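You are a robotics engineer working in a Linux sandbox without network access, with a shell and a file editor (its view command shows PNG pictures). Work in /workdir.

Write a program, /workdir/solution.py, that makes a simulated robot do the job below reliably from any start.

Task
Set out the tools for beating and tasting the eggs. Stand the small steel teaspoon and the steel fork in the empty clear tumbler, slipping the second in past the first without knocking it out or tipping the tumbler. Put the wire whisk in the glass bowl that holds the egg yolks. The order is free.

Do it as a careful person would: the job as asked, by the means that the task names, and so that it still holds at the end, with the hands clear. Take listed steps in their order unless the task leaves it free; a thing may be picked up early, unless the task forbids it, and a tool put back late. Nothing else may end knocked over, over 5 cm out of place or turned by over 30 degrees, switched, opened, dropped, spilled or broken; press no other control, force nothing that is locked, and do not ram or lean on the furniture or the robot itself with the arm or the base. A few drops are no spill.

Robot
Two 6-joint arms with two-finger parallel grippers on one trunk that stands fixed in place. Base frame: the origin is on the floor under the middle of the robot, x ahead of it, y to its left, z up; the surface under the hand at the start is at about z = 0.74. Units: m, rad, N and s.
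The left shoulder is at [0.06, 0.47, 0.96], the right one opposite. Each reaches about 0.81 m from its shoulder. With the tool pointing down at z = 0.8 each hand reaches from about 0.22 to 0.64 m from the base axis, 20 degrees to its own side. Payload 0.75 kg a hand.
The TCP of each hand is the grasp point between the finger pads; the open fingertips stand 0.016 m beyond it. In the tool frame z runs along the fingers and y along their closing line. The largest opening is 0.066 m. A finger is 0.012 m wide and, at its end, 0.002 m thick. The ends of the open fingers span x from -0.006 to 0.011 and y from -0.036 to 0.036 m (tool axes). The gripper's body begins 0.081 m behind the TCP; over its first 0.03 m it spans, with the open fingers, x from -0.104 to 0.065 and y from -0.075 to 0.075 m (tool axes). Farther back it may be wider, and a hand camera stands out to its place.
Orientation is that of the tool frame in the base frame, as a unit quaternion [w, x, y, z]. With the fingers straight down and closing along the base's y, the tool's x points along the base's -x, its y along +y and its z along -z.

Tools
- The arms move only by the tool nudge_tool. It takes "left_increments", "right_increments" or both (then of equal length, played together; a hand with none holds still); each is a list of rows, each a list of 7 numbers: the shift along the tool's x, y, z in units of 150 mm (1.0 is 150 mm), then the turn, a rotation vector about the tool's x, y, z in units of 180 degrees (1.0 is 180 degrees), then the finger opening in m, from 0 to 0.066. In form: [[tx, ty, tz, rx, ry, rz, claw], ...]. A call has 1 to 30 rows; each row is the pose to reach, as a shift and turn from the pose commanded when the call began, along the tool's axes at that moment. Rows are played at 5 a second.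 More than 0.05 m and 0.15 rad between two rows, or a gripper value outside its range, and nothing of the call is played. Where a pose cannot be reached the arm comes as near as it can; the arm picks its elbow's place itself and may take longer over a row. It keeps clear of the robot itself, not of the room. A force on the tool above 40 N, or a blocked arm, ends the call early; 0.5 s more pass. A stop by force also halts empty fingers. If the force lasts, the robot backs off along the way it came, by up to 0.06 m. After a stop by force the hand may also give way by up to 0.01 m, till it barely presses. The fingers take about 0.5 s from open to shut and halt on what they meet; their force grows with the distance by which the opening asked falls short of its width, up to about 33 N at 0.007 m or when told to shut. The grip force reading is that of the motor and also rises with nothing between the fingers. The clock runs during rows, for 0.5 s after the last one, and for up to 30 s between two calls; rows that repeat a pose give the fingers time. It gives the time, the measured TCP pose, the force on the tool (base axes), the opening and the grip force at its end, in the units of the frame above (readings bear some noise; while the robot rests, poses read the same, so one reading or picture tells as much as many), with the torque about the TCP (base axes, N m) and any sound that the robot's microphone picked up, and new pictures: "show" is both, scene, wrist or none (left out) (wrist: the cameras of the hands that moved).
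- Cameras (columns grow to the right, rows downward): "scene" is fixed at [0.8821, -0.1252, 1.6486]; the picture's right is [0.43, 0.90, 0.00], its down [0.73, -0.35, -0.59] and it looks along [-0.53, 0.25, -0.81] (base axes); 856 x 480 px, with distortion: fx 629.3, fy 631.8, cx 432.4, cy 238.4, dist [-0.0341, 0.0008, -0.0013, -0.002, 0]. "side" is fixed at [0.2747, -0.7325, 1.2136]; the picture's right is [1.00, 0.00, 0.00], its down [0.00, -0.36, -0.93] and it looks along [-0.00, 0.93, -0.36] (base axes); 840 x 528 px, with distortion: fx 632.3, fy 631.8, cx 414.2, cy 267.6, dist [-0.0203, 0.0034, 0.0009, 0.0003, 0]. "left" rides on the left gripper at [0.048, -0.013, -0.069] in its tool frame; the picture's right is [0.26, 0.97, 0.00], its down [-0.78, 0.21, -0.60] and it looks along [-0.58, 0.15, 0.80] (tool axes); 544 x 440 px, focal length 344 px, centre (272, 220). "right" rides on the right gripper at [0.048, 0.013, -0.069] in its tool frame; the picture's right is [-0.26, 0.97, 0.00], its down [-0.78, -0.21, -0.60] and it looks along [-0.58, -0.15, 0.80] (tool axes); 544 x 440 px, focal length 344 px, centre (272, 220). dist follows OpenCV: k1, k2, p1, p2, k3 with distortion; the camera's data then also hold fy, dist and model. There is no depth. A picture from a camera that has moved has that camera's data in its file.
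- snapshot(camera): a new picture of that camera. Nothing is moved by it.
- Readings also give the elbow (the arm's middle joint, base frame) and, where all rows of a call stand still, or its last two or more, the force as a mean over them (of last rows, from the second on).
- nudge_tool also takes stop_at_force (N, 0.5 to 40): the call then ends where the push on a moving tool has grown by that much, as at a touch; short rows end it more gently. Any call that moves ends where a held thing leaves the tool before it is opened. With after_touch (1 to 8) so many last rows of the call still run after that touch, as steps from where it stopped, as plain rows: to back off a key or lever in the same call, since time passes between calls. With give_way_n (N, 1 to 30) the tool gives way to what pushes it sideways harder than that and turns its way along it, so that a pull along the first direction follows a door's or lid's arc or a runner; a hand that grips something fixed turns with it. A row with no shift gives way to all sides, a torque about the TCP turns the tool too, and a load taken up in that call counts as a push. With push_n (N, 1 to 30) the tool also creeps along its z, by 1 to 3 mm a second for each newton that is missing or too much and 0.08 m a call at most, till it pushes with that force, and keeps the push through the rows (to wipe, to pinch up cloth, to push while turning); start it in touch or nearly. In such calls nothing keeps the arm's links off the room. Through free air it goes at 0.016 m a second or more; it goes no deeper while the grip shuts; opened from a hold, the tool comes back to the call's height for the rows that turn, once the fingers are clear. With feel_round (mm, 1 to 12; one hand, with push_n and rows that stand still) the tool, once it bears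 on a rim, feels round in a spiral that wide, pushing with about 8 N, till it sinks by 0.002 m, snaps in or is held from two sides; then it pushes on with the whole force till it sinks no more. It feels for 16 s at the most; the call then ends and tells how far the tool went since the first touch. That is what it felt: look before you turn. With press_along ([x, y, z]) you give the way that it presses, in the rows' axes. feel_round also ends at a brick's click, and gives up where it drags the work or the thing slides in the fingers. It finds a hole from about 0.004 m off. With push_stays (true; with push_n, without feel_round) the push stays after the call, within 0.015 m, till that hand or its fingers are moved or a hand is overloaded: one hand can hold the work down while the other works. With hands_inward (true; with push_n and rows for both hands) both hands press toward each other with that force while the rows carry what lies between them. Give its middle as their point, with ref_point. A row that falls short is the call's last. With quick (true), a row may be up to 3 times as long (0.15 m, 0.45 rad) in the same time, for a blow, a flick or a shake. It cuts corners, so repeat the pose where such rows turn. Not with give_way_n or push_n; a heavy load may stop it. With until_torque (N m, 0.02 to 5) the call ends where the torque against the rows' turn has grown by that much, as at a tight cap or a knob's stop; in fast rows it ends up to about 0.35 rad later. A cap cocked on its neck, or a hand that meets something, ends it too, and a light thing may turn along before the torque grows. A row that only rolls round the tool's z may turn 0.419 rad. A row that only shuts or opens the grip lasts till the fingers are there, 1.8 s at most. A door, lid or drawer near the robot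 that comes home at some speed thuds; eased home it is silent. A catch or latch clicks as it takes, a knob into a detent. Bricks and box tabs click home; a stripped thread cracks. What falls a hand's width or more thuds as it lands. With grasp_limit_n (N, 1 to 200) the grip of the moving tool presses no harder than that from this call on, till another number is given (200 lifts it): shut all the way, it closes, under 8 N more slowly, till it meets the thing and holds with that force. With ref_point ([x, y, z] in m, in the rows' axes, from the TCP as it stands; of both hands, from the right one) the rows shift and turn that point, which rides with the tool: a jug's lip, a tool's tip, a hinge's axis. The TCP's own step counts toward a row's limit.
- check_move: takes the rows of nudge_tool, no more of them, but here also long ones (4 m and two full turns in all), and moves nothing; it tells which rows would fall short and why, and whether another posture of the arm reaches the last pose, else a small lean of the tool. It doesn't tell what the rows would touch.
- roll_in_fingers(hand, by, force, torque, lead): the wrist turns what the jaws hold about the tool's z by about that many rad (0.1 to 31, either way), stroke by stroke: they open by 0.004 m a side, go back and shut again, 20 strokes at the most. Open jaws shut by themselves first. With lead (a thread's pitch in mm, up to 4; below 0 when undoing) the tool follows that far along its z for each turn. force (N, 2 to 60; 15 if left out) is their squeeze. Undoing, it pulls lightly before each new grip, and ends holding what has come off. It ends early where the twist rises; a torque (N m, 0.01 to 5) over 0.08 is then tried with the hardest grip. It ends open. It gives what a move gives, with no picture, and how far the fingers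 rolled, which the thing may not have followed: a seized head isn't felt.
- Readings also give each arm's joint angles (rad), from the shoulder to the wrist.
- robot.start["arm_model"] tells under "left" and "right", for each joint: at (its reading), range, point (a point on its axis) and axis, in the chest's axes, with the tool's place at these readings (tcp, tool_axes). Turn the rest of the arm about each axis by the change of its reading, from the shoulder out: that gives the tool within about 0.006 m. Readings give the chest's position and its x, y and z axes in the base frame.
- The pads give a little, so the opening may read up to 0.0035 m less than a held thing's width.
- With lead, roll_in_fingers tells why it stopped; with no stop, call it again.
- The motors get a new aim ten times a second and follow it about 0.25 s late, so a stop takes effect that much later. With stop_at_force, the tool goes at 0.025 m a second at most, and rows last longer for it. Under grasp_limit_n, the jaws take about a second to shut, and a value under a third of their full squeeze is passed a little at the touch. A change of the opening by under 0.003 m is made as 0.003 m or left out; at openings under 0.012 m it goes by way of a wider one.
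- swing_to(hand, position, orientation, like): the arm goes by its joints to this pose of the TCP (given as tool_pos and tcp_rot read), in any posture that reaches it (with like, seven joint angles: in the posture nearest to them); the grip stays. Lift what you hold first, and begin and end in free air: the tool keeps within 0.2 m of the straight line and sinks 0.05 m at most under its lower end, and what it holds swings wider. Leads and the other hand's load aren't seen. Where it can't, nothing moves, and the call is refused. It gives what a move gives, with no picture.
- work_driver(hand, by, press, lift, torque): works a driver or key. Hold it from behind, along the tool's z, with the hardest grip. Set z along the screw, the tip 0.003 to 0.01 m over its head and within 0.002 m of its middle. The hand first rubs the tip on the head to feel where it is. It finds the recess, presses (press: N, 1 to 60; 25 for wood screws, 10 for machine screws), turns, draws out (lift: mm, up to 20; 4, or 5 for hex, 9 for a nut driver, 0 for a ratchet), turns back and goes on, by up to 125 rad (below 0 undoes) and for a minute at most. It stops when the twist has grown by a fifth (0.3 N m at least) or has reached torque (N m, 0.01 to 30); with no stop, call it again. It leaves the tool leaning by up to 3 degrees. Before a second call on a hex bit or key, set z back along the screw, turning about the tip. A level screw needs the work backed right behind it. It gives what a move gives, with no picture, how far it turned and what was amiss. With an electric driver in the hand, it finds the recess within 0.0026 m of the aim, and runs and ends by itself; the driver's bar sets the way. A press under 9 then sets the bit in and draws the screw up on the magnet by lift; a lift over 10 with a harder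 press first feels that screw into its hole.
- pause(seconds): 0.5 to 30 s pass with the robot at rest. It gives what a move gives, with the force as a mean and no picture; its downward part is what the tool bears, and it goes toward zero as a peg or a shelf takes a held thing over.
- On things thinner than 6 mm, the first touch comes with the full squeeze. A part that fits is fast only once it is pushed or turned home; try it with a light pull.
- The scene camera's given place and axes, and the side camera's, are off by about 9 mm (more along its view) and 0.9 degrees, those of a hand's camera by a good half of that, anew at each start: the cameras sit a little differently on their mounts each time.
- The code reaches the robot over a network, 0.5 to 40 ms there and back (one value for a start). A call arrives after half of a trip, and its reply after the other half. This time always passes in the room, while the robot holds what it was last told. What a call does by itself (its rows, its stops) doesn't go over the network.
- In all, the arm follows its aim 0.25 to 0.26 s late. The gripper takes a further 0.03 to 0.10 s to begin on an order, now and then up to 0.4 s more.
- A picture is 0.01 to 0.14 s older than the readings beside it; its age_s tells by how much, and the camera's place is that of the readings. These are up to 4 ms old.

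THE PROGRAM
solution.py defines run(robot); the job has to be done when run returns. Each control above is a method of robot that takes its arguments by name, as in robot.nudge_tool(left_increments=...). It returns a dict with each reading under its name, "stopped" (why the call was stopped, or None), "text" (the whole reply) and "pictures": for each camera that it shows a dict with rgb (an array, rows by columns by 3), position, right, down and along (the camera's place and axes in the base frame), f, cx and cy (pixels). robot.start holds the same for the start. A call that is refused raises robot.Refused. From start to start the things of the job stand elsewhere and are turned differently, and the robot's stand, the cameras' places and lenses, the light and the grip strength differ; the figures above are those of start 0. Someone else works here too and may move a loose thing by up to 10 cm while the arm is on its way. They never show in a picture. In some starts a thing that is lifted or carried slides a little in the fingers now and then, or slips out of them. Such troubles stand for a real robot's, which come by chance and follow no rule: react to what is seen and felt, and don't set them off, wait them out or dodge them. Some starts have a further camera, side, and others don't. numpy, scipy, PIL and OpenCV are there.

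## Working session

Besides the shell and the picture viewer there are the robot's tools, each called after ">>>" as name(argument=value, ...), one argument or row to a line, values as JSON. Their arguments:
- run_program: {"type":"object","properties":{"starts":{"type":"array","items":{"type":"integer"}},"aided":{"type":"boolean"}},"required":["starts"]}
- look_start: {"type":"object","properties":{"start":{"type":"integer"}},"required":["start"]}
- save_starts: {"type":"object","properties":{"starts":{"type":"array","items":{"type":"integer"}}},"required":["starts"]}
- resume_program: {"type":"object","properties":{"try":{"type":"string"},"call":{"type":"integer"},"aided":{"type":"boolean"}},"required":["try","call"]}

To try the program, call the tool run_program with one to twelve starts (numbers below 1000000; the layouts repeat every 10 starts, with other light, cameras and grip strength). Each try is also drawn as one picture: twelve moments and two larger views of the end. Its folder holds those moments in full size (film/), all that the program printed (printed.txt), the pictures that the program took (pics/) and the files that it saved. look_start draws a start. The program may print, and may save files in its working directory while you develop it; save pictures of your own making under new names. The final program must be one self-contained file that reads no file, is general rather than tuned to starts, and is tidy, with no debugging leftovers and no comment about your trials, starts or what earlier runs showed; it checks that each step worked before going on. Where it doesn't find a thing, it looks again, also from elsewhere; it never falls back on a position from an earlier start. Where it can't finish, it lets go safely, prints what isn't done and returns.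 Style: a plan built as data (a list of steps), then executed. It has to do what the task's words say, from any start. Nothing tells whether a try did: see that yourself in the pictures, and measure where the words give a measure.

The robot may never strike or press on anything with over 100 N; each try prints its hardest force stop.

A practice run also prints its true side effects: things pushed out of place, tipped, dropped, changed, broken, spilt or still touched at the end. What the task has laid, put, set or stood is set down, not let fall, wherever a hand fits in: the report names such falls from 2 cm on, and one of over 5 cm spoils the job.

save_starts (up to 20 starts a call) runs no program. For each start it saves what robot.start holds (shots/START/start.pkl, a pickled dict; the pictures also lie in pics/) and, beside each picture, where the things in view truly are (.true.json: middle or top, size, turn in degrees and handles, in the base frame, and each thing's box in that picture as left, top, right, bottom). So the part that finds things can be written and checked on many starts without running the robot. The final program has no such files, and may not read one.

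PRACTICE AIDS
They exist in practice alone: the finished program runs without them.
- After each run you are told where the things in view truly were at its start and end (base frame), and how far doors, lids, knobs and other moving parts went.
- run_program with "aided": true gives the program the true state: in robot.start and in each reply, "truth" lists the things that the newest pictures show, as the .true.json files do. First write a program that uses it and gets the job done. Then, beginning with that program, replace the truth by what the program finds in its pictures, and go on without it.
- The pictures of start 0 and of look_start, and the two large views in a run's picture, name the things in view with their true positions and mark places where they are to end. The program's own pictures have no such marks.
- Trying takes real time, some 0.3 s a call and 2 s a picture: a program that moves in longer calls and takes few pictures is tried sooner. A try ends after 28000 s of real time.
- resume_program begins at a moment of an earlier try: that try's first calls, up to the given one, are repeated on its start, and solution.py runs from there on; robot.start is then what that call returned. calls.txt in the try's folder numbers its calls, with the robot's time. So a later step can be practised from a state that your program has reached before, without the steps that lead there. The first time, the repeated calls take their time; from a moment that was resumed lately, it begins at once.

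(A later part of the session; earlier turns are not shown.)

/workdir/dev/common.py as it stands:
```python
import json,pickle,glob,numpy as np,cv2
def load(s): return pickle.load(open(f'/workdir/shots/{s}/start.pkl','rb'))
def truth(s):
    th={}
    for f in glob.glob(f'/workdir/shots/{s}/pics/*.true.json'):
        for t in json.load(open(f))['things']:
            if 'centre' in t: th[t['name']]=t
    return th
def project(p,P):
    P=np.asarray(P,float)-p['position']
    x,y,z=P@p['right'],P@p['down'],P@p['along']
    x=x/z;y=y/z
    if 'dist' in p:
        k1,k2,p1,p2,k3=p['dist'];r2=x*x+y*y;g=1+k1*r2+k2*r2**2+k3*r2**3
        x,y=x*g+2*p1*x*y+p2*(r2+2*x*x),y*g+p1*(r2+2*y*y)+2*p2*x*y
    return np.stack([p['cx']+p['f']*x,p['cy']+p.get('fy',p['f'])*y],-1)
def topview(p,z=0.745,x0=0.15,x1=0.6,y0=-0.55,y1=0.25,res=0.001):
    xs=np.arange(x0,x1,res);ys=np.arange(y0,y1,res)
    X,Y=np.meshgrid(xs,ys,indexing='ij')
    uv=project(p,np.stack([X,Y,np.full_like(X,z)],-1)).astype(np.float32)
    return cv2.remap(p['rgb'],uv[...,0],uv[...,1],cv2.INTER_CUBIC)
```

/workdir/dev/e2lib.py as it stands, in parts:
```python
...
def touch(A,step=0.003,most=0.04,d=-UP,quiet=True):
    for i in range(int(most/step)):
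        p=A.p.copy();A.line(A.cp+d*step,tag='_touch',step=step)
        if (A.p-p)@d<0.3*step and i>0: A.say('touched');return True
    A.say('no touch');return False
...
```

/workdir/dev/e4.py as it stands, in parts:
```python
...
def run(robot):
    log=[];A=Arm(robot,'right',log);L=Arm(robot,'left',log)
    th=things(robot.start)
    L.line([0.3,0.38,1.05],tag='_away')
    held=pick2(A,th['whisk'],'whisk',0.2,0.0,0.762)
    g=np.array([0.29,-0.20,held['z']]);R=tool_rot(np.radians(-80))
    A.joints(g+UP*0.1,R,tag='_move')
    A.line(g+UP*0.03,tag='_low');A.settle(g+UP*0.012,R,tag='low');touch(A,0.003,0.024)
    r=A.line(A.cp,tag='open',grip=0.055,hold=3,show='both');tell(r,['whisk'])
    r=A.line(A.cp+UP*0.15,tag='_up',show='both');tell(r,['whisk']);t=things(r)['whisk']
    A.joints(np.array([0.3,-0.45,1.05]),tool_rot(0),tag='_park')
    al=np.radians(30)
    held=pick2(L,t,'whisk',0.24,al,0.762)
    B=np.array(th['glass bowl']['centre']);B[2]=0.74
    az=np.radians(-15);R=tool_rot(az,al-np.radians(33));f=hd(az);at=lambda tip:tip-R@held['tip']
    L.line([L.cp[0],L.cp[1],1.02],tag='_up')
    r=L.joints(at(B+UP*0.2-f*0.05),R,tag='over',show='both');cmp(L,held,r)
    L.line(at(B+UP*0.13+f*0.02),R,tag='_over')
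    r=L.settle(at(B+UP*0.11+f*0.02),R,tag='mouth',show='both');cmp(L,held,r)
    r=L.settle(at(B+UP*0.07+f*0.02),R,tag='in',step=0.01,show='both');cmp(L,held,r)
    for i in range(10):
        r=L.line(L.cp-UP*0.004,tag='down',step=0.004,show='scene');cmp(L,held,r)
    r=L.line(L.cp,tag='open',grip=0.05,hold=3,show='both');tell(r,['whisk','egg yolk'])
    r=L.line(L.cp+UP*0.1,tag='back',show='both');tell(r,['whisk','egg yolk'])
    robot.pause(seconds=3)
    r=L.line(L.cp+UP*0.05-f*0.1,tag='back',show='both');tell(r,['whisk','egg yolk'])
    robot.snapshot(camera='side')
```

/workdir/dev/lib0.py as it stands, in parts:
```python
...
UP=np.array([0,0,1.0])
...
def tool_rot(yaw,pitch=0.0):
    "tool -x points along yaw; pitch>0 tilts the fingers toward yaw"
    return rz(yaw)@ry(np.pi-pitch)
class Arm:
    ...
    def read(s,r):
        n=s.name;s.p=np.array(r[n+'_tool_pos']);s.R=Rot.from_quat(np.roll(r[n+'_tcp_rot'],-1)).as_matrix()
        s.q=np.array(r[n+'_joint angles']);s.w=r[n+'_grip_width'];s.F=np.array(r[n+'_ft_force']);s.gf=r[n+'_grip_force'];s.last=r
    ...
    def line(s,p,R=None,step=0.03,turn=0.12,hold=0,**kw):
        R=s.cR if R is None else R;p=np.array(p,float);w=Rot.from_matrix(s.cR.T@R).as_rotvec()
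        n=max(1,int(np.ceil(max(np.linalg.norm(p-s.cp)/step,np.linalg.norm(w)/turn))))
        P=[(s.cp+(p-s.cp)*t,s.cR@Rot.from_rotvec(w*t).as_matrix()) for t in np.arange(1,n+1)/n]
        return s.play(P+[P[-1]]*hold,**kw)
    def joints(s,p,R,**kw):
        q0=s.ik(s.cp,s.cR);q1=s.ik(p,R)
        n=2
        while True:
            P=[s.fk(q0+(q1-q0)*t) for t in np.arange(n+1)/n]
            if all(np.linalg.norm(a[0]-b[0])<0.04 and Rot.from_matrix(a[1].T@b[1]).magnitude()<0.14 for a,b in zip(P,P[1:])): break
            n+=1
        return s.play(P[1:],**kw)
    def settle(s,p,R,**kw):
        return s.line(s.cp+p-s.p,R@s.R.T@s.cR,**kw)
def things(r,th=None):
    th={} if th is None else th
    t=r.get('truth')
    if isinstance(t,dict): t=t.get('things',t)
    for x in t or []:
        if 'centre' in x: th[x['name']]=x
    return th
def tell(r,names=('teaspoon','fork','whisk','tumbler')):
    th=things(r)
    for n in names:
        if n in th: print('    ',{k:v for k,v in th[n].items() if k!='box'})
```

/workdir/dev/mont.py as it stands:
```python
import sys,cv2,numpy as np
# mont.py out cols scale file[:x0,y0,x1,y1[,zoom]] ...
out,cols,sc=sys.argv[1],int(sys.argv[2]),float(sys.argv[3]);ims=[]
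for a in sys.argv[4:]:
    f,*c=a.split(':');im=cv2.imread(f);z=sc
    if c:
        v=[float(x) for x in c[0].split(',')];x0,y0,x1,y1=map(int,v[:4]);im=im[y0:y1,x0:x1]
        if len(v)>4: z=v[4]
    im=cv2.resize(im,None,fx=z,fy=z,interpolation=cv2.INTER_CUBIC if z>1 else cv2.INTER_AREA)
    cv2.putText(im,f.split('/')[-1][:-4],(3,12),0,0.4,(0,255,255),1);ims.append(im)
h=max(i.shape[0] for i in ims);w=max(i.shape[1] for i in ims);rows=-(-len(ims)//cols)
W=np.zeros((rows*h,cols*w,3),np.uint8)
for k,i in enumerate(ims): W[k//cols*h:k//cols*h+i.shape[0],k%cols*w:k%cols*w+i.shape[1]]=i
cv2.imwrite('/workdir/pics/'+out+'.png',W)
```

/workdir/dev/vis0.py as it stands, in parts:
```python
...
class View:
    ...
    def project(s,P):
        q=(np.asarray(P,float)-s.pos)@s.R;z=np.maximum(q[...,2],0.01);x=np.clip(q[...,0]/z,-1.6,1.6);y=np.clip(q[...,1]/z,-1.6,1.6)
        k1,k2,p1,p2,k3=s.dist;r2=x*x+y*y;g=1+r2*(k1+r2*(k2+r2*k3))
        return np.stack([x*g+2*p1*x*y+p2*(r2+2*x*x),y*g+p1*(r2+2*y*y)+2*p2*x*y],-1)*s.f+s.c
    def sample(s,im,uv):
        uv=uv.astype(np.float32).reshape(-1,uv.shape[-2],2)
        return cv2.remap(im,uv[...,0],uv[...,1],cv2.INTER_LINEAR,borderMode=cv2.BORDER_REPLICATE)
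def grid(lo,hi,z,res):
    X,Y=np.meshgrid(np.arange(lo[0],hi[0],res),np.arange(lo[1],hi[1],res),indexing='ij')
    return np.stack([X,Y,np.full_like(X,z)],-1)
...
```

>>> run_program(
  starts=[3],
  aided=true,
)

```text
start 3: the program crashed; ended at 40 s after 27 calls; force stops 0; side effects: none; picture: runs/005_start3/film.png
truly, at the start (base frame, m): teaspoon middle [0.32, -0.009, 0.747], turned -2.0 degrees; tumbler top [0.287, 0.132, 0.752], turned 169.0 degrees; fork middle [0.352, -0.078, 0.751], turned -15.0 degrees; whisk middle [0.345, -0.273, 0.767], turned 30.0 degrees; glass bowl middle [0.583, 0.321, 0.783], turned 0.0 degrees; tumbler middle [0.287, 0.132, 0.786], turned 169.0 degrees; clean paper towel middle [0.378, 0.305, 0.74], its own corners [[0.264, 0.19, 0.74], [0.492, 0.19, 0.74], [0.492, 0.42, 0.74], [0.264, 0.42, 0.74]], 100% lying open; burnt crumb middle [0.256, 0.32, 0.743], turned 95.0 degrees; stained paper towel middle [0.358, 0.338, 0.741], its own corners [[0.233, 0.223, 0.74], [0.483, 0.225, 0.741], [0.482, 0.453, 0.74], [0.23, 0.451, 0.74]], 100% lying open; piece of mozzarella middle [0.573, 0.009, 0.754], turned 114.0 degrees; basil leaf middle [0.604, -0.009, 0.752], turned 140.0 degrees; piece of mozzarella middle [0.62, -0.041, 0.754], turned 71.0 degrees; piece of mozzarella middle [0.594, 0.075, 0.754], turned 167.0 degrees; egg yolk middle [0.557, 0.31, 0.749]; piece of mozzarella middle [0.634, 0.027, 0.754], turned 160.0 degrees; margherita pizza middle [0.64, 0.025, 0.75], turned 40.0 degrees
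truly, at the end (base frame, m): teaspoon middle [0.32, -0.009, 0.747], turned -2.0 degrees; tumbler top [0.287, 0.132, 0.752], turned 169.0 degrees; fork middle [0.352, -0.078, 0.751], turned -15.0 degrees; whisk middle [0.345, -0.304, 0.767], turned -79.0 degrees; glass bowl middle [0.583, 0.321, 0.783], turned 0.0 degrees; tumbler middle [0.287, 0.132, 0.786], turned 169.0 degrees; piece of mozzarella middle [0.573, 0.009, 0.754], turned 114.0 degrees; piece of mozzarella middle [0.62, -0.041, 0.754], turned 71.0 degrees; basil leaf middle [0.604, -0.009, 0.752], turned 140.0 degrees; steel mixing bowl middle [0.625, -0.58, 0.795], turned 0.0 degrees; plain pizza base middle [0.64, -0.28, 0.75], turned 80.0 degrees; pizza pan middle [0.64, -0.28, 0.747], turned 0.0 degrees
, 0.056, 0.053], 'yaw': 30.0, 'tilt': 4, 'foot_top_z': [0.825, 0.887], 'handles': [[0.275, -0.324, 0.845]]}
[11] t=16.4 right low: p=[ 0.2903 -0.1994  0.77  ] p-cmd=[3.5 2.9 5.8] rot=[ 0.8 -0.5  0.2] F=[-0.6  1.1  4.8] w=0.0192 gf=32.4 q=[0.86 0.42 0.   2.08 0.01 0.64 2.24] stop=None
[16] t=20.9 right touched: p=[ 0.2897 -0.1994  0.7592] p-cmd=[ 2.9  2.9 10. ] rot=[ 0.6 -0.7  0.1] F=[-1.4 -3.2 14.5] w=0.0174 gf=32.2 q=[0.86 0.45 0.   2.08 0.   0.61 2.25] stop=None
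[17] t=22.5 right open: p=[ 0.2819 -0.2     0.7584] p-cmd=[-4.9  2.3  9.2] rot=[ 0.   0.6 -0. ] F=[-11.7  -5.4  25.3] w=0.0525 gf=0.2 q=[0.87 0.45 0.   2.09 0.02 0.63 2.25] stop=None
     {'name': 'whisk', 'centre': [0.309, -0.259, 0.767], 'size': [0.289, 0.056, 0.053], 'yaw': -80.0, 'tilt': 0, 'foot_top_z': [0.74, 0.793], 'handles': [[0.293, -0.18, 0.754]]}
     {'name': 'whisk', 'centre': [0.309, -0.259, 0.767], 'size': [0.289, 0.056, 0.053], 'yaw': -80.0, 'tilt': 0, 'foot_top_z': [0.74, 0.793], 'handles': [[0.293, -0.18, 0.754]]}
[24] t=35.5 left low: p=[ 0.2912 -0.1639  0.7661] p-cmd=[ 3.6336 -1.0966  9.7   ] rot=[-0.2 -0.8 -0.1] F=[-4.6 14.6  8.8] w=0.0548 gf=0.1 q=[ 1.19  1.1   0.    0.82  0.16  0.71 -0.3 ] stop=None
[25] t=37.1 left shut: p=[ 0.2894 -0.1629  0.7583] p-cmd=[ 1.8336 -0.0966  1.9   ] rot=[ 0.1 -0.4  0.1] F=[-1.5  6.8  5.3] w=0.0 gf=24.7 q=[ 1.19  1.12  0.    0.82  0.17  0.7  -0.3 ] stop=None
     {'name': 'whisk', 'centre': [0.345, -0.304, 0.767], 'size': [0.289, 0.056, 0.053], 'yaw': -79.0, 'tilt': 0, 'foot_top_z': [0.74, 0.793], 'handles': [[0.327, -0.226, 0.754]]}
[26] t=38.6 left lift: p=[ 0.2867 -0.1564  0.8264] p-cmd=[ -0.8664   6.4034 -30.    ] rot=[ 2.8  0.7 -0.2] F=[ 0.  -0.6 -8.4] w=0.0 gf=24.9 q=[ 1.19  1.    0.    0.79  0.14  0.9  -0.27] stop=None
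     {'name': 'whisk', 'centre': [0.345, -0.304, 0.767], 'size': [0.289, 0.056, 0.053], 'yaw': -79.0, 'tilt': 0, 'foot_top_z': [0.74, 0.793], 'handles': [[0.327, -0.226, 0.754]]}
Traceback (most recent call last):
  File "solution.py", line 165, in run
    r=L.joints(at(B+UP*0.2-f*0.05),R,tag='over',show='both');cmp(L,held,r)
  File "solution.py", line 68, in joints
    P=[s.fk(q0+(q1-q0)*t) for t in np.arange(n+1)/n]
                ~~^~~
TypeError: unsupported operand type(s) for -: 'float' and 'NoneType'
```

```bash
cd /workdir/runs/005_start3; head -5 printed.txt | cut -c1-200; ls pics | grep png | tr '\n' ' '; cd pics; python3 /workdir/dev/mont.py v 3 0.7 $(ls *_right.png | sed -n '2p;4p;5p') $(ls *_left.png | sed -n '2,4p')
```

```text
[6] t=8.2 right low: p=[ 0.2985 -0.3007  0.7604] p-cmd=[2.0576 3.2    5.7   ] rot=[ 0.8 -0.4 -0.3] F=[-3.2 -1.1  6.4] w=0.0551 gf=0.1 q=[0.62 0.33 0.   2.33 0.   0.5  0.09] stop=None
[7] t=9.7 right shut: p=[ 0.2989 -0.3015  0.7597] p-cmd=[2.4576 2.4    5.    ] rot=[ 0.6 -0.3 -0.2] F=[-5.7 -3.8  7.4] w=0.0192 gf=32.0 q=[ 0.62  0.33  0.    2.33 -0.    0.5   0.1 ] stop=None
     {'name': 'whisk', 'centre': [0.347, -0.277, 0.767], 'size': [0.289, 0.056, 0.053], 'yaw': 31.0, 'tilt': 4, 'foot_top_z': [0.738, 0.796], 'handles': [[0.279, -0.319, 0.754]]}
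[8] t=11.2 right lift: p=[ 0.2942 -0.3066  0.849 ] p-cmd=[-2.2424 -2.7    -5.7   ] rot=[-0.5  1.  -0.2] F=[ -0.2  -2.1 -11.4] w=0.0192 gf=31.9 q=[ 0.61  0.06  0.    2.28 -0.01  0.85  0.09] stop=None
     {'name': 'whisk', 'centre': [0.343, -0.283, 0.856], 'size': [0.289, 0.056, 0.053], 'yaw': 30.0, 'tilt': 4, 'foot_top_z': [0.825, 0.887], 'handles': [[0.275, -0.324, 0.845]]}
000_left.png 000_right.png 000_scene.png 000_side.png 004_right.png 006_right.png 008_right.png 008_scene.png 009_right.png 020_right.png 020_scene.png 021_right.png 021_scene.png 026_left.png 027_left.png 029_left.png 029_scene.png 030_left.png 
```

View /workdir/pics/v.png

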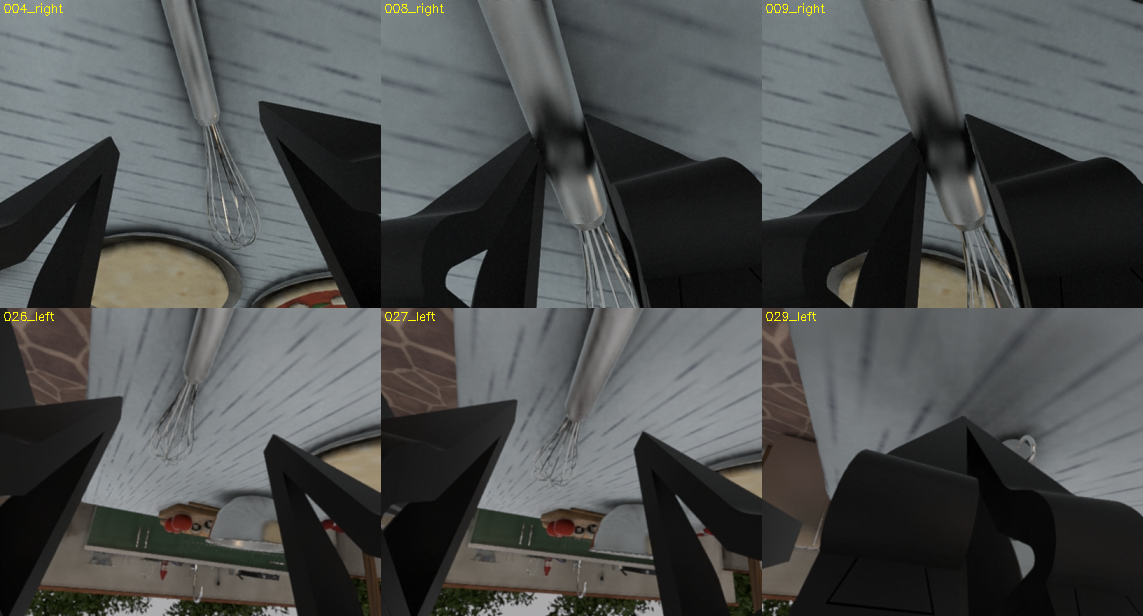

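```bash
cd /workdir; sed -n 24,30p runs/005_start3/calls.txt; cat > dev/e5.py <<'E'
def run(robot):
    log=[];L=Arm(robot,'left',log);L.grip=0.055
    tell(robot.start,['whisk'])
    for i in range(6):
        r=L.line(L.cp-UP*0.008,tag='down',show='both');tell(r,['whisk'])
    r=L.line(L.cp,tag='shut',grip=0.0,hold=3,show='both');tell(r,['whisk'])
E
cat dev/lib0.py dev/e2lib.py dev/e5.py > solution.py
```

```text
24 35.5 s nudge_tool
25 37.1 s nudge_tool
26 38.6 s nudge_tool
27 40.1 s nudge_tool
```

>>> resume_program(
  try="005_start3",
  call=27,
  aided=true,
)

```text
start 3: the program ran to its end; ended at 46 s after 7 calls; force stops 0; side effects: none; picture: runs/006_start3/film.png
truly, at the start (base frame, m): teaspoon middle [0.32, -0.009, 0.747], turned -2.0 degrees; tumbler top [0.287, 0.132, 0.752], turned 169.0 degrees; fork middle [0.352, -0.078, 0.751], turned -15.0 degrees; whisk middle [0.345, -0.273, 0.767], turned 30.0 degrees; glass bowl middle [0.583, 0.321, 0.783], turned 0.0 degrees; tumbler middle [0.287, 0.132, 0.786], turned 169.0 degrees; clean paper towel middle [0.378, 0.305, 0.74], its own corners [[0.264, 0.19, 0.74], [0.492, 0.19, 0.74], [0.492, 0.42, 0.74], [0.264, 0.42, 0.74]], 100% lying open; burnt crumb middle [0.256, 0.32, 0.743], turned 95.0 degrees; stained paper towel middle [0.358, 0.338, 0.741], its own corners [[0.233, 0.223, 0.74], [0.483, 0.225, 0.741], [0.482, 0.453, 0.74], [0.23, 0.451, 0.74]], 100% lying open; piece of mozzarella middle [0.573, 0.009, 0.754], turned 114.0 degrees; basil leaf middle [0.604, -0.009, 0.752], turned 140.0 degrees; piece of mozzarella middle [0.62, -0.041, 0.754], turned 71.0 degrees; piece of mozzarella middle [0.594, 0.075, 0.754], turned 167.0 degrees; egg yolk middle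 [0.557, 0.31, 0.749]; piece of mozzarella middle [0.634, 0.027, 0.754], turned 160.0 degrees; margherita pizza middle [0.64, 0.025, 0.75], turned 40.0 degrees
truly, at the end (base frame, m): teaspoon middle [0.32, -0.009, 0.747], turned -2.0 degrees; tumbler top [0.287, 0.132, 0.752], turned 169.0 degrees; fork middle [0.352, -0.078, 0.751], turned -15.0 degrees; whisk middle [0.345, -0.304, 0.767], turned -79.0 degrees; glass bowl middle [0.583, 0.321, 0.783], turned 0.0 degrees; tumbler middle [0.287, 0.132, 0.786], turned 169.0 degrees; piece of mozzarella middle [0.573, 0.009, 0.754], turned 114.0 degrees; basil leaf middle [0.604, -0.009, 0.752], turned 140.0 degrees; piece of mozzarella middle [0.62, -0.041, 0.754], turned 71.0 degrees; plain pizza base middle [0.64, -0.28, 0.75], turned 80.0 degrees; pizza pan middle [0.64, -0.28, 0.747], turned 0.0 degrees; piece of mozzarella middle [0.594, 0.075, 0.754], turned 167.0 degrees; piece of mozzarella middle [0.634, 0.027, 0.754], turned 160.0 degrees; steel mixing bowl middle [0.625, -0.58, 0.795], turned 0.0 degrees; margherita pizza middle [0.64, 0.025, 0.75], turned 40.0 degrees; pizza pan middle [0.64, 0.025, 0.747], turned 0.0 degrees
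  0.9 -0. ] F=[ 10.1 -26.4  -1.2] w=0.0548 gf=0.0 q=[ 1.2   1.02  0.    0.37  0.11  1.28 -0.2 ] stop=None
     {'name': 'whisk', 'centre': [0.345, -0.304, 0.767], 'size': [0.289, 0.056, 0.053], 'yaw': -79.0, 'tilt': 0, 'foot_top_z': [0.74, 0.793], 'handles': [[0.327, -0.226, 0.754]]}
[2] t=41.6 left down: p=[ 0.2858 -0.1625  0.9299] p-cmd=[ -0.4   0.2 -31.2] rot=[2.3 1.  0. ] F=[ 12.9 -34.5   1.8] w=0.0548 gf=0.1 q=[ 1.2   1.    0.    0.44  0.11  1.23 -0.21] stop=None
     {'name': 'whisk', 'centre': [0.345, -0.304, 0.767], 'size': [0.289, 0.056, 0.053], 'yaw': -79.0, 'tilt': 0, 'foot_top_z': [0.74, 0.793], 'handles': [[0.327, -0.226, 0.754]]}
[3] t=42.4 left down: p=[ 0.2859 -0.1626  0.9238] p-cmd=[ -0.3   0.1 -29.3] rot=[ 2.2  0.9 -0. ] F=[ 14.3 -37.    1.4] w=0.0548 gf=0.1 q=[ 1.2   0.99  0.    0.5   0.12  1.2  -0.22] stop=None
     {'name': 'whisk', 'centre': [0.345, -0.304, 0.767], 'size': [0.289, 0.056, 0.053], 'yaw': -79.0, 'tilt': 0, 'foot_top_z': [0.74, 0.793], 'handles': [[0.327, -0.226, 0.754]]}
[4] t=43.1 left down: p=[ 0.2859 -0.1625  0.9164] p-cmd=[ -0.3   0.2 -28.7] rot=[ 2.3  0.8 -0.1] F=[ 14.3 -36.9   1.4] w=0.0548 gf=0.0 q=[ 1.2   0.98  0.    0.53  0.12  1.17 -0.22] stop=None
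     {'name': 'whisk', 'centre': [0.345, -0.304, 0.767], 'size': [0.289, 0.056, 0.053], 'yaw': -79.0, 'tilt': 0, 'foot_top_z': [0.74, 0.793], 'handles': [[0.327, -0.226, 0.754]]}
[5] t=43.8 left down: p=[ 0.2863 -0.1628  0.9103] p-cmd=[  0.1  -0.1 -26.8] rot=[ 2.1  0.8 -0.1] F=[ 13.4 -35.    1.5] w=0.0548 gf=0.0 q=[ 1.2   0.98  0.    0.55  0.12  1.14 -0.22] stop=None
     {'name': 'whisk', 'centre': [0.345, -0.304, 0.767], 'size': [0.289, 0.056, 0.053], 'yaw': -79.0, 'tilt': 0, 'foot_top_z': [0.74, 0.793], 'handles': [[0.327, -0.226, 0.754]]}
[6] t=44.6 left down: p=[ 0.2857 -0.1615  0.8992] p-cmd=[ -0.5   1.2 -29.9] rot=[ 2.3  0.8 -0.1] F=[ 14.7 -38.3   0.2] w=0.0548 gf=0.1 q=[ 1.2   0.97  0.    0.61  0.12  1.1  -0.23] stop=None
     {'name': 'whisk', 'centre': [0.345, -0.304, 0.767], 'size': [0.289, 0.056, 0.053], 'yaw': -79.0, 'tilt': 0, 'foot_top_z': [0.74, 0.793], 'handles': [[0.327, -0.226, 0.754]]}
[7] t=46.3 left shut: p=[ 0.286  -0.1614  0.8995] p-cmd=[ -0.2   1.3 -29.6] rot=[ 2.3  0.8 -0.1] F=[  9.6 -27.2  -1.5] w=0.0 gf=24.7 q=[ 1.2   0.97  0.    0.61  0.12  1.1  -0.23] stop=None
     {'name': 'whisk', 'centre': [0.345, -0.304, 0.767], 'size': [0.289, 0.056, 0.053], 'yaw': -79.0, 'tilt': 0, 'foot_top_z': [0.74, 0.793], 'handles': [[0.327, -0.226, 0.754]]}
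```

>>> resume_program(
  try="005_start3",
  call=23,
  aided=true,
)

```text
start 3: the program ran to its end; ended at 40 s after 7 calls; force stops 0; side effects: none; picture: runs/007_start3/film.png
truly, at the start (base frame, m): teaspoon middle [0.32, -0.009, 0.747], turned -2.0 degrees; tumbler top [0.287, 0.132, 0.752], turned 169.0 degrees; fork middle [0.352, -0.078, 0.751], turned -15.0 degrees; whisk middle [0.345, -0.273, 0.767], turned 30.0 degrees; glass bowl middle [0.583, 0.321, 0.783], turned 0.0 degrees; tumbler middle [0.287, 0.132, 0.786], turned 169.0 degrees; clean paper towel middle [0.378, 0.305, 0.74], its own corners [[0.264, 0.19, 0.74], [0.492, 0.19, 0.74], [0.492, 0.42, 0.74], [0.264, 0.42, 0.74]], 100% lying open; burnt crumb middle [0.256, 0.32, 0.743], turned 95.0 degrees; stained paper towel middle [0.358, 0.338, 0.741], its own corners [[0.233, 0.223, 0.74], [0.483, 0.225, 0.741], [0.482, 0.453, 0.74], [0.23, 0.451, 0.74]], 100% lying open; piece of mozzarella middle [0.573, 0.009, 0.754], turned 114.0 degrees; basil leaf middle [0.604, -0.009, 0.752], turned 140.0 degrees; piece of mozzarella middle [0.62, -0.041, 0.754], turned 71.0 degrees; piece of mozzarella middle [0.594, 0.075, 0.754], turned 167.0 degrees; egg yolk middle [0.557, 0.31, 0.749]; piece of mozzarella middle [0.634, 0.027, 0.754], turned 160.0 degrees; margherita pizza middle [0.64, 0.025, 0.75], turned 40.0 degrees
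truly, at the end (base frame, m): teaspoon middle [0.32, -0.009, 0.747], turned -2.0 degrees; tumbler top [0.287, 0.132, 0.752], turned 169.0 degrees; fork middle [0.352, -0.078, 0.751], turned -15.0 degrees; whisk middle [0.312, -0.307, 0.763], turned -80.0 degrees; glass bowl middle [0.583, 0.321, 0.783], turned 0.0 degrees; tumbler middle [0.287, 0.132, 0.786], turned 169.0 degrees; piece of mozzarella middle [0.573, 0.009, 0.754], turned 114.0 degrees; basil leaf middle [0.604, -0.009, 0.752], turned 140.0 degrees; piece of mozzarella middle [0.62, -0.041, 0.754], turned 71.0 degrees; plain pizza base middle [0.64, -0.28, 0.75], turned 80.0 degrees; pizza pan middle [0.64, -0.28, 0.747], turned 0.0 degrees; piece of mozzarella middle [0.594, 0.075, 0.754], turned 167.0 degrees; piece of mozzarella middle [0.634, 0.027, 0.754], turned 160.0 degrees; margherita pizza middle [0.64, 0.025, 0.75], turned 40.0 degrees; pizza pan middle [0.64, 0.025, 0.747], turned 0.0 degrees; basil leaf middle [0.664, 0.005, 0.752], turned 50.0 degrees
] p-cmd=[-1.  -0.6  1.6] rot=[-0.2 -0.2 -0. ] F=[ 2.4 -4.   4.8] w=0.0551 gf=0.1 q=[ 1.19  1.04  0.    0.79  0.14  0.78 -0.29] stop=None
     {'name': 'whisk', 'centre': [0.343, -0.301, 0.767], 'size': [0.289, 0.056, 0.053], 'yaw': -79.0, 'tilt': 0, 'foot_top_z': [0.74, 0.793], 'handles': [[0.326, -0.223, 0.754]]}
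[2] t=35.3 left down: p=[ 0.2927 -0.1694  0.8061] p-cmd=[-1.7  0.4  1. ] rot=[-0.2  0.   0.1] F=[ 1.3 -2.8  5.5] w=0.0551 gf=0.1 q=[ 1.19  1.04  0.    0.8   0.15  0.76 -0.29] stop=None
     {'name': 'whisk', 'centre': [0.343, -0.301, 0.767], 'size': [0.289, 0.056, 0.053], 'yaw': -79.0, 'tilt': 0, 'foot_top_z': [0.74, 0.793], 'handles': [[0.326, -0.223, 0.754]]}
[3] t=36.0 left down: p=[ 0.293  -0.1694  0.7984] p-cmd=[-1.4  0.4  1.3] rot=[-0.2 -0.1  0.1] F=[ 2.2 -3.8  5.3] w=0.0551 gf=0.1 q=[ 1.19  1.06  0.    0.81  0.15  0.74 -0.3 ] stop=None
     {'name': 'whisk', 'centre': [0.343, -0.301, 0.767], 'size': [0.289, 0.056, 0.053], 'yaw': -79.0, 'tilt': 0, 'foot_top_z': [0.74, 0.793], 'handles': [[0.326, -0.223, 0.754]]}
[4] t=36.8 left down: p=[ 0.292  -0.1675  0.7855] p-cmd=[-2.4  2.3 -3.6] rot=[0.6 0.2 0.1] F=[-8.2 21.   3.9] w=0.0551 gf=0.0 q=[ 1.19  1.08  0.    0.8   0.15  0.74 -0.3 ] stop=None
     {'name': 'whisk', 'centre': [0.343, -0.301, 0.767], 'size': [0.289, 0.056, 0.053], 'yaw': -79.0, 'tilt': 0, 'foot_top_z': [0.74, 0.793], 'handles': [[0.326, -0.223, 0.754]]}
[5] t=37.5 left down: p=[ 0.2918 -0.1676  0.7769] p-cmd=[-2.6  2.2 -4.2] rot=[ 0.5  0.2 -0. ] F=[-8.5 20.5  5.5] w=0.0551 gf=0.1 q=[ 1.19  1.09  0.    0.8   0.15  0.72 -0.3 ] stop=None
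     {'name': 'whisk', 'centre': [0.343, -0.301, 0.767], 'size': [0.289, 0.056, 0.053], 'yaw': -79.0, 'tilt': 0, 'foot_top_z': [0.74, 0.793], 'handles': [[0.326, -0.223, 0.754]]}
[6] t=38.3 left down: p=[ 0.2921 -0.1684  0.7715] p-cmd=[-2.3  1.4 -1.6] rot=[0.3 0.  0.1] F=[-10.1  24.9   8.6] w=0.0551 gf=0.1 q=[ 1.19  1.1   0.    0.8   0.15  0.71 -0.3 ] stop=None
     {'name': 'whisk', 'centre': [0.344, -0.302, 0.767], 'size': [0.289, 0.056, 0.053], 'yaw': -79.0, 'tilt': 0, 'foot_top_z': [0.74, 0.793], 'handles': [[0.327, -0.224, 0.754]]}
[7] t=40.0 left shut: p=[ 0.2921 -0.1683  0.7684] p-cmd=[-2.3  1.5 -4.7] rot=[ 0.4  0.1 -0. ] F=[-10.5  25.1   4.9] w=0.0 gf=24.8 q=[ 1.19  1.11  0.    0.8   0.15  0.71 -0.3 ] stop=None
     {'name': 'whisk', 'centre': [0.312, -0.307, 0.763], 'size': [0.289, 0.056, 0.053], 'yaw': -80.0, 'tilt': 72, 'foot_top_z': [0.722, 0.804], 'handles': [[0.309, -0.227, 0.754]]}
```

```bash
cd /workdir; python3 - <<'E'
s=open('dev/e4.py').read()
s=s.replace("g=np.array([0.29,-0.20,held['z']])","g=np.array([0.29,-0.17,held['z']])")
s=s.replace("L.line([L.cp[0],L.cp[1],1.02],tag='_up')","L.line([L.cp[0],L.cp[1]+0.06,1.02],tag='_up')")
s=s.replace("A.line(g+UP*0.03,tag='_low');A.settle(g+UP*0.012,R,tag='low');touch(A,0.003,0.024)","A.line(g+UP*0.03,tag='_low');A.settle(g+UP*0.012,R,tag='_low');A.settle(g+UP*0.002,R,tag='low')")
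s=s.replace("0.762)","0.764)")
s=s.replace("""    r=L.joints(at(B""","""    print('RESUME HERE');pickle.dump(held,open('held.pkl','wb'))
    r=L.joints(at(B""")
s=s.replace("th=things(robot.start)\n","th=things(robot.start);A.joints(np.array([0.3,-0.4,1.05]),tool_rot(0),tag='_x')\n")
s=s.replace("tag='down',step","tag='_down',step")
open('dev/e4.py','w').write(s)
s=open('dev/lib0.py').read()
s=s.replace("if k!='box'})","if k not in('box','size','handles')})")
open('dev/lib0.py','w').write(s)
E
cat dev/lib0.py dev/e2lib.py dev/e4.py > solution.py
```

```text
(no output)
```

>>> run_program(
  starts=[8],
  aided=true,
)

```text
start 8: the program ran to its end; ended at 67 s after 44 calls; force stops 0; side effects: none; picture: runs/008_start8/film.png
truly, at the start (base frame, m): teaspoon middle [0.396, -0.049, 0.747], turned 169.0 degrees; tumbler top [0.417, 0.053, 0.752], turned 165.0 degrees; fork middle [0.44, -0.12, 0.751], turned 0.0 degrees; whisk middle [0.477, -0.342, 0.767], turned 89.0 degrees; glass bowl middle [0.633, 0.271, 0.783], turned 0.0 degrees; tumbler middle [0.417, 0.053, 0.786], turned 165.0 degrees; burnt crumb middle [0.306, 0.27, 0.743], turned 95.0 degrees; clean paper towel middle [0.428, 0.255, 0.74], its own corners [[0.314, 0.14, 0.74], [0.542, 0.14, 0.74], [0.542, 0.37, 0.74], [0.314, 0.37, 0.74]], 100% lying open; stained paper towel middle [0.408, 0.288, 0.741], its own corners [[0.283, 0.173, 0.74], [0.533, 0.175, 0.741], [0.532, 0.403, 0.74], [0.28, 0.401, 0.74]], 100% lying open
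truly, at the end (base frame, m): teaspoon middle [0.396, -0.049, 0.747], turned 169.0 degrees; tumbler top [0.417, 0.053, 0.752], turned 165.0 degrees; fork middle [0.44, -0.12, 0.751], turned 0.0 degrees; whisk middle [0.577, 0.288, 0.824], turned -15.0 degrees; glass bowl middle [0.633, 0.271, 0.783], turned 0.0 degrees; stained paper towel middle [0.408, 0.288, 0.741], its own corners [[0.283, 0.173, 0.74], [0.533, 0.175, 0.741], [0.532, 0.403, 0.74], [0.28, 0.401, 0.74]], 100% lying open; cling film middle [0.587, 0.461, 0.817], turned -7.0 degrees; clean paper towel middle [0.428, 0.255, 0.74], its own corners [[0.314, 0.14, 0.74], [0.542, 0.14, 0.74], [0.542, 0.37, 0.74], [0.314, 0.37, 0.74]], 100% lying open; bacon rasher middle [0.38, 0.507, 0.764]; bacon rasher middle [0.45, 0.525, 0.765]; bacon rasher middle [0.368, 0.55, 0.765]; basting brush middle [0.689, 0.493, 0.837], turned -11.0 degrees; cast-iron skillet middle [0.41, 0.62, 0.783], turned 73.0 degrees; round wooden board middle [0.395, 0.558, 0.748], turned 20.0 degrees; egg yolk middle [0.607, 0.26, 0.749]; bacon rasher middle [0.397, 0.586, 0.765]
] pred yaw/tilt -15 33 true -14.0 31 [0.763, 0.96] [[0.501, 0.306, 0.892]]
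     centre err [4.5059 1.4437 2.1291] pred yaw/tilt -15 33 true -14.0 32 [0.757, 0.955] [[0.501, 0.306, 0.887]]
     centre err [4.3493 1.2339 2.4337] pred yaw/tilt -15 33 true -14.0 31 [0.754, 0.952] [[0.5, 0.305, 0.884]]
     centre err [4.7493 1.1339 2.0337] pred yaw/tilt -15 33 true -14.0 31 [0.75, 0.947] [[0.5, 0.305, 0.879]]
     centre err [4.9493 1.1339 2.4337] pred yaw/tilt -15 33 true -14.0 31 [0.745, 0.943] [[0.5, 0.305, 0.875]]
     centre err [4.9448 1.3207 2.905 ] pred yaw/tilt -15 33 true -14.0 32 [0.741, 0.939] [[0.5, 0.305, 0.871]]
     centre err [4.2448 0.5207 2.705 ] pred yaw/tilt -15 33 true -14.0 32 [0.738, 0.936] [[0.5, 0.305, 0.868]]
     centre err [4.2448 0.6207 2.305 ] pred yaw/tilt -15 33 true -14.0 32 [0.734, 0.931] [[0.5, 0.305, 0.863]]
     centre err [4.7448 0.5207 3.105 ] pred yaw/tilt -15 33 true -14.0 32 [0.73, 0.927] [[0.5, 0.305, 0.86]]
     centre err [4.6493 0.7339 2.6337] pred yaw/tilt -15 33 true -14.0 31 [0.727, 0.924] [[0.5, 0.305, 0.856]]
[40] t=60.3 left open: p=[0.4838 0.3054 0.8699] p-cmd=[ 1.0325 -1.2083  4.6145] rot=[-0.9 -0.2  0.2] F=[ 4.4 -0.9  5.1] w=0.0496 gf=0.0 q=[0.37 0.49 0.   1.52 0.   1.19 0.11] stop=None
     {'name': 'whisk', 'centre': [0.577, 0.288, 0.824], 'yaw': -15.0, 'tilt': 29, 'foot_top_z': [0.73, 0.918]}
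     {'name': 'egg yolk', 'centre': [0.648, 0.272, 0.749], 'corners': [[0.652, 0.295, 0.746], [0.628, 0.282, 0.746], [0.645, 0.247, 0.747], [0.667, 0.257, 0.748]], 'top_z': 0.756}
[41] t=61.7 left back: p=[0.4792 0.3072 0.9491] p-cmd=[ -3.5675   0.5917 -16.1855] rot=[0.  2.1 0.1] F=[-3.   0.2 -8.7] w=0.0496 gf=0.2 q=[0.37 0.42 0.   1.36 0.   1.46 0.11] stop=None
     {'name': 'whisk', 'centre': [0.577, 0.288, 0.824], 'yaw': -15.0, 'tilt': 29, 'foot_top_z': [0.73, 0.918]}
     {'name': 'egg yolk', 'centre': [0.648, 0.272, 0.749], 'corners': [[0.652, 0.295, 0.747], [0.628, 0.282, 0.746], [0.645, 0.247, 0.747], [0.667, 0.257, 0.748]], 'top_z': 0.756}
[42] t=66.5 left back: p=[0.3882 0.3318 1.0102] p-cmd=[ 2.0251 -0.6902 -5.0855] rot=[-0.5  0.7  0.2] F=[14.2 -3.5  2.9] w=0.0496 gf=0.1 q=[0.4  0.05 0.   1.68 0.   1.48 0.14] stop=None
     {'name': 'whisk', 'centre': [0.577, 0.288, 0.824], 'yaw': -15.0, 'tilt': 29, 'foot_top_z': [0.73, 0.918]}
     {'name': 'egg yolk', 'centre': [0.607, 0.26, 0.749], 'corners': [[0.619, 0.282, 0.747], [0.587, 0.274, 0.748], [0.599, 0.237, 0.749], [0.626, 0.247, 0.747]], 'top_z': 0.756}
```

```bash
cd /workdir/runs/008_start8; grep -n -A9 RESUME printed.txt | cut -c1-170; grep -B6 RESUME printed.txt | cut -c1-170; ls pics | grep -E "left.png|side.png" | tr '\n' ' '; cd pics; L=($(ls *_left.png)); S=($(ls *_scene.png)); python3 /workdir/dev/mont.py v 3 0.8 ${L[5]} ${L[6]} ${L[8]} ${L[9]} ${S[-1]}:480,130,700,310,2 $(ls *_side.png | tail -1):430,150,760,400,1.3
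```

```text
15:RESUME HERE
16-[26] t=45.6 left over: p=[0.4206 0.3227 1.0298] p-cmd=[ 2.7256 -3.4201 -9.1618] rot=[-0.6  1.  -0.4] F=[16.7 -6.1  2.1] w=0.0196 gf=33.2 q=[0.38 0.15 0.   1.49 0.02 1.
17-     centre err [5.3516 3.1081 1.4017] pred yaw/tilt -17 33 true -15.0 32 [0.883, 1.082] [[0.436, 0.323, 1.014]]
18-[28] t=47.7 left mouth: p=[0.4921 0.3087 0.9541] p-cmd=[2.7217 1.3945 3.6763] rot=[-1.1 -0.3 -0.2] F=[ 3.6 -1.   6. ] w=0.0196 gf=32.6 q=[0.36 0.41 0.   1.36 0.   1.41
19-     centre err [4.9677 1.3534 2.0918] pred yaw/tilt -16 31 true -14.0 30 [0.814, 1.006] [[0.508, 0.308, 0.94]]
20-[29] t=49.3 left in: p=[0.4856 0.3065 0.9114] p-cmd=[ 2.8325 -0.1083  6.1145] rot=[-0.9 -0.2  0.1] F=[ 4.6 -1.3  5.7] w=0.0196 gf=32.6 q=[0.36 0.44 0.   1.45 0.   1.31
21-     centre err [4.3493 1.6339 2.7337] pred yaw/tilt -15 33 true -14.0 31 [0.767, 0.964] [[0.501, 0.306, 0.897]]
22-     centre err [4.5493 1.3339 2.1337] pred yaw/tilt -15 33 true -14.0 31 [0.763, 0.96] [[0.501, 0.306, 0.892]]
23-     centre err [4.5059 1.4437 2.1291] pred yaw/tilt -15 33 true -14.0 32 [0.757, 0.955] [[0.501, 0.306, 0.887]]
24-     centre err [4.3493 1.2339 2.4337] pred yaw/tilt -15 33 true -14.0 31 [0.754, 0.952] [[0.5, 0.305, 0.884]]
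     {'name': 'whisk', 'centre': [0.309, -0.212, 0.767], 'yaw': -73.0, 'tilt': 0, 'foot_top_z': [0.74, 0.793]}
[22] t=37.6 left low: p=[ 0.2794 -0.1189  0.7609] p-cmd=[-1.414   0.4916  3.6   ] rot=[ 0.5  0.1 -0.1] F=[-8.8 20.4  8.3] w=0.0551 gf=0.1 q=[ 1.2   0.93  0.    1.19  0.08
[23] t=39.4 left shut: p=[ 0.2802 -0.1199  0.7614] p-cmd=[-0.614  -0.5084  4.1   ] rot=[ 0.2 -0.  -0.3] F=[-5.4 10.8  6. ] w=0.0196 gf=32.8 q=[ 1.2   0.93  0.    1.19  0.
     {'name': 'whisk', 'centre': [0.312, -0.213, 0.767], 'yaw': -74.0, 'tilt': 0, 'foot_top_z': [0.74, 0.793]}
[24] t=41.0 left lift: p=[ 0.2779 -0.1117  0.8303] p-cmd=[ -2.914    7.6916 -27.    ] rot=[ 2.5  0.7 -0.5] F=[-1.9  4.3 -9.4] w=0.0196 gf=32.8 q=[ 1.2   0.8   0.    1.18 
     {'name': 'whisk', 'centre': [0.311, -0.204, 0.833], 'yaw': -74.0, 'tilt': 1, 'foot_top_z': [0.802, 0.863]}
RESUME HERE
000_left.png 000_side.png 023_left.png 024_left.png 026_left.png 027_left.png 029_left.png 031_left.png 032_left.png 043_left.png 044_left.png 046_left.png 047_side.png 
```

View /workdir/pics/v.png

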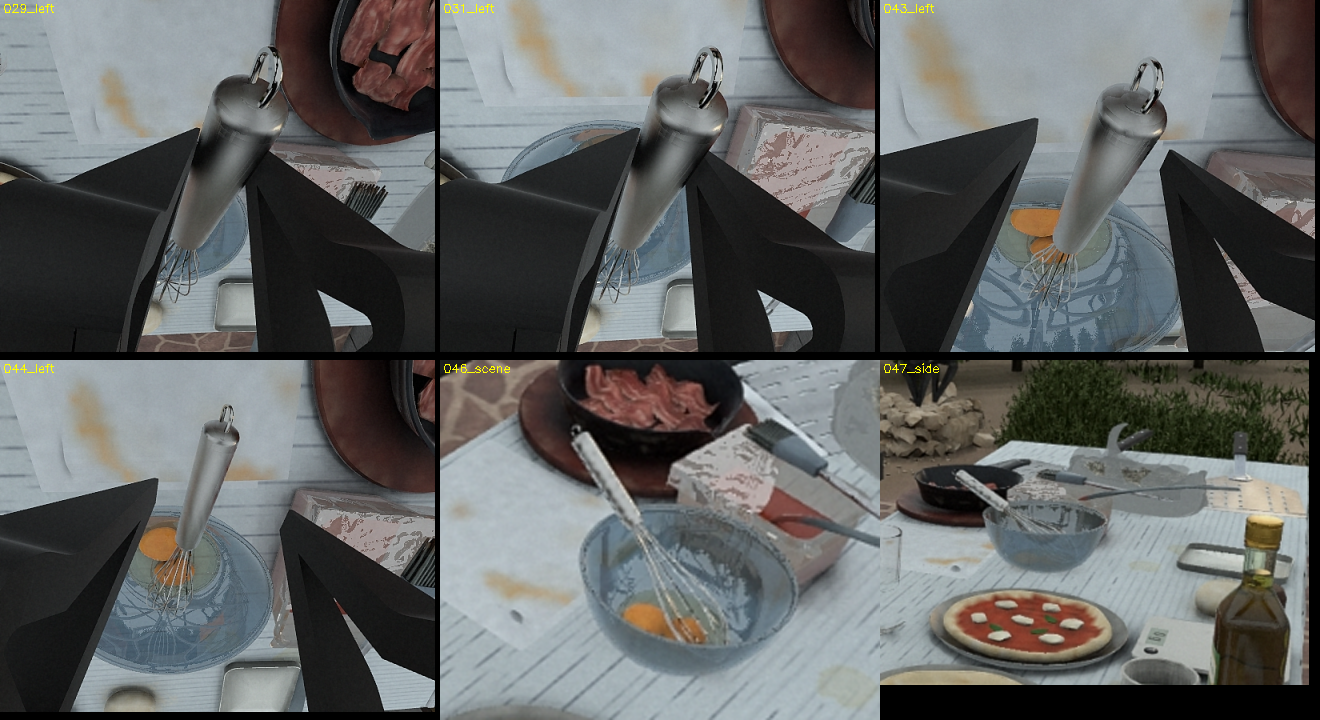

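```bash
cd /workdir/dev; cat > a4.py <<'E'
from common import *
from vis0 import *
rows=[]
for s,c in [(2,'scene'),(4,'scene'),(10,'scene'),(17,'scene'),(18,'scene'),(16,'scene')]:
    st=load(s);v=View(st['pictures'][c]);G=grid((0.17,-0.53),(0.56,0.2),0.745,0.0015)
    L=v.sample(v.log,v.project(G));g=L.mean(2);ch=L[...,0]-(L[...,1]+L[...,2])/2
    ch=cv2.GaussianBlur(ch,(0,0),1.2)
    cl=cv2.morphologyEx(cv2.GaussianBlur(g,(0,0),0.7),cv2.MORPH_CLOSE,cv2.getStructuringElement(cv2.MORPH_ELLIPSE,(5,5)))
    m=lambda a:np.median(a[60:200,100:400])
    f=lambda a,k:cv2.cvtColor(np.clip(128+k*(a-m(a)),0,255).astype(np.uint8),cv2.COLOR_GRAY2BGR)
    rows.append(np.hstack([f(g,250),f(cl,250),f(ch,1200)]))
cv2.imwrite('/workdir/pics/v.png',np.vstack(rows))
E
python3 a4.py
```

```text
(no output)
```

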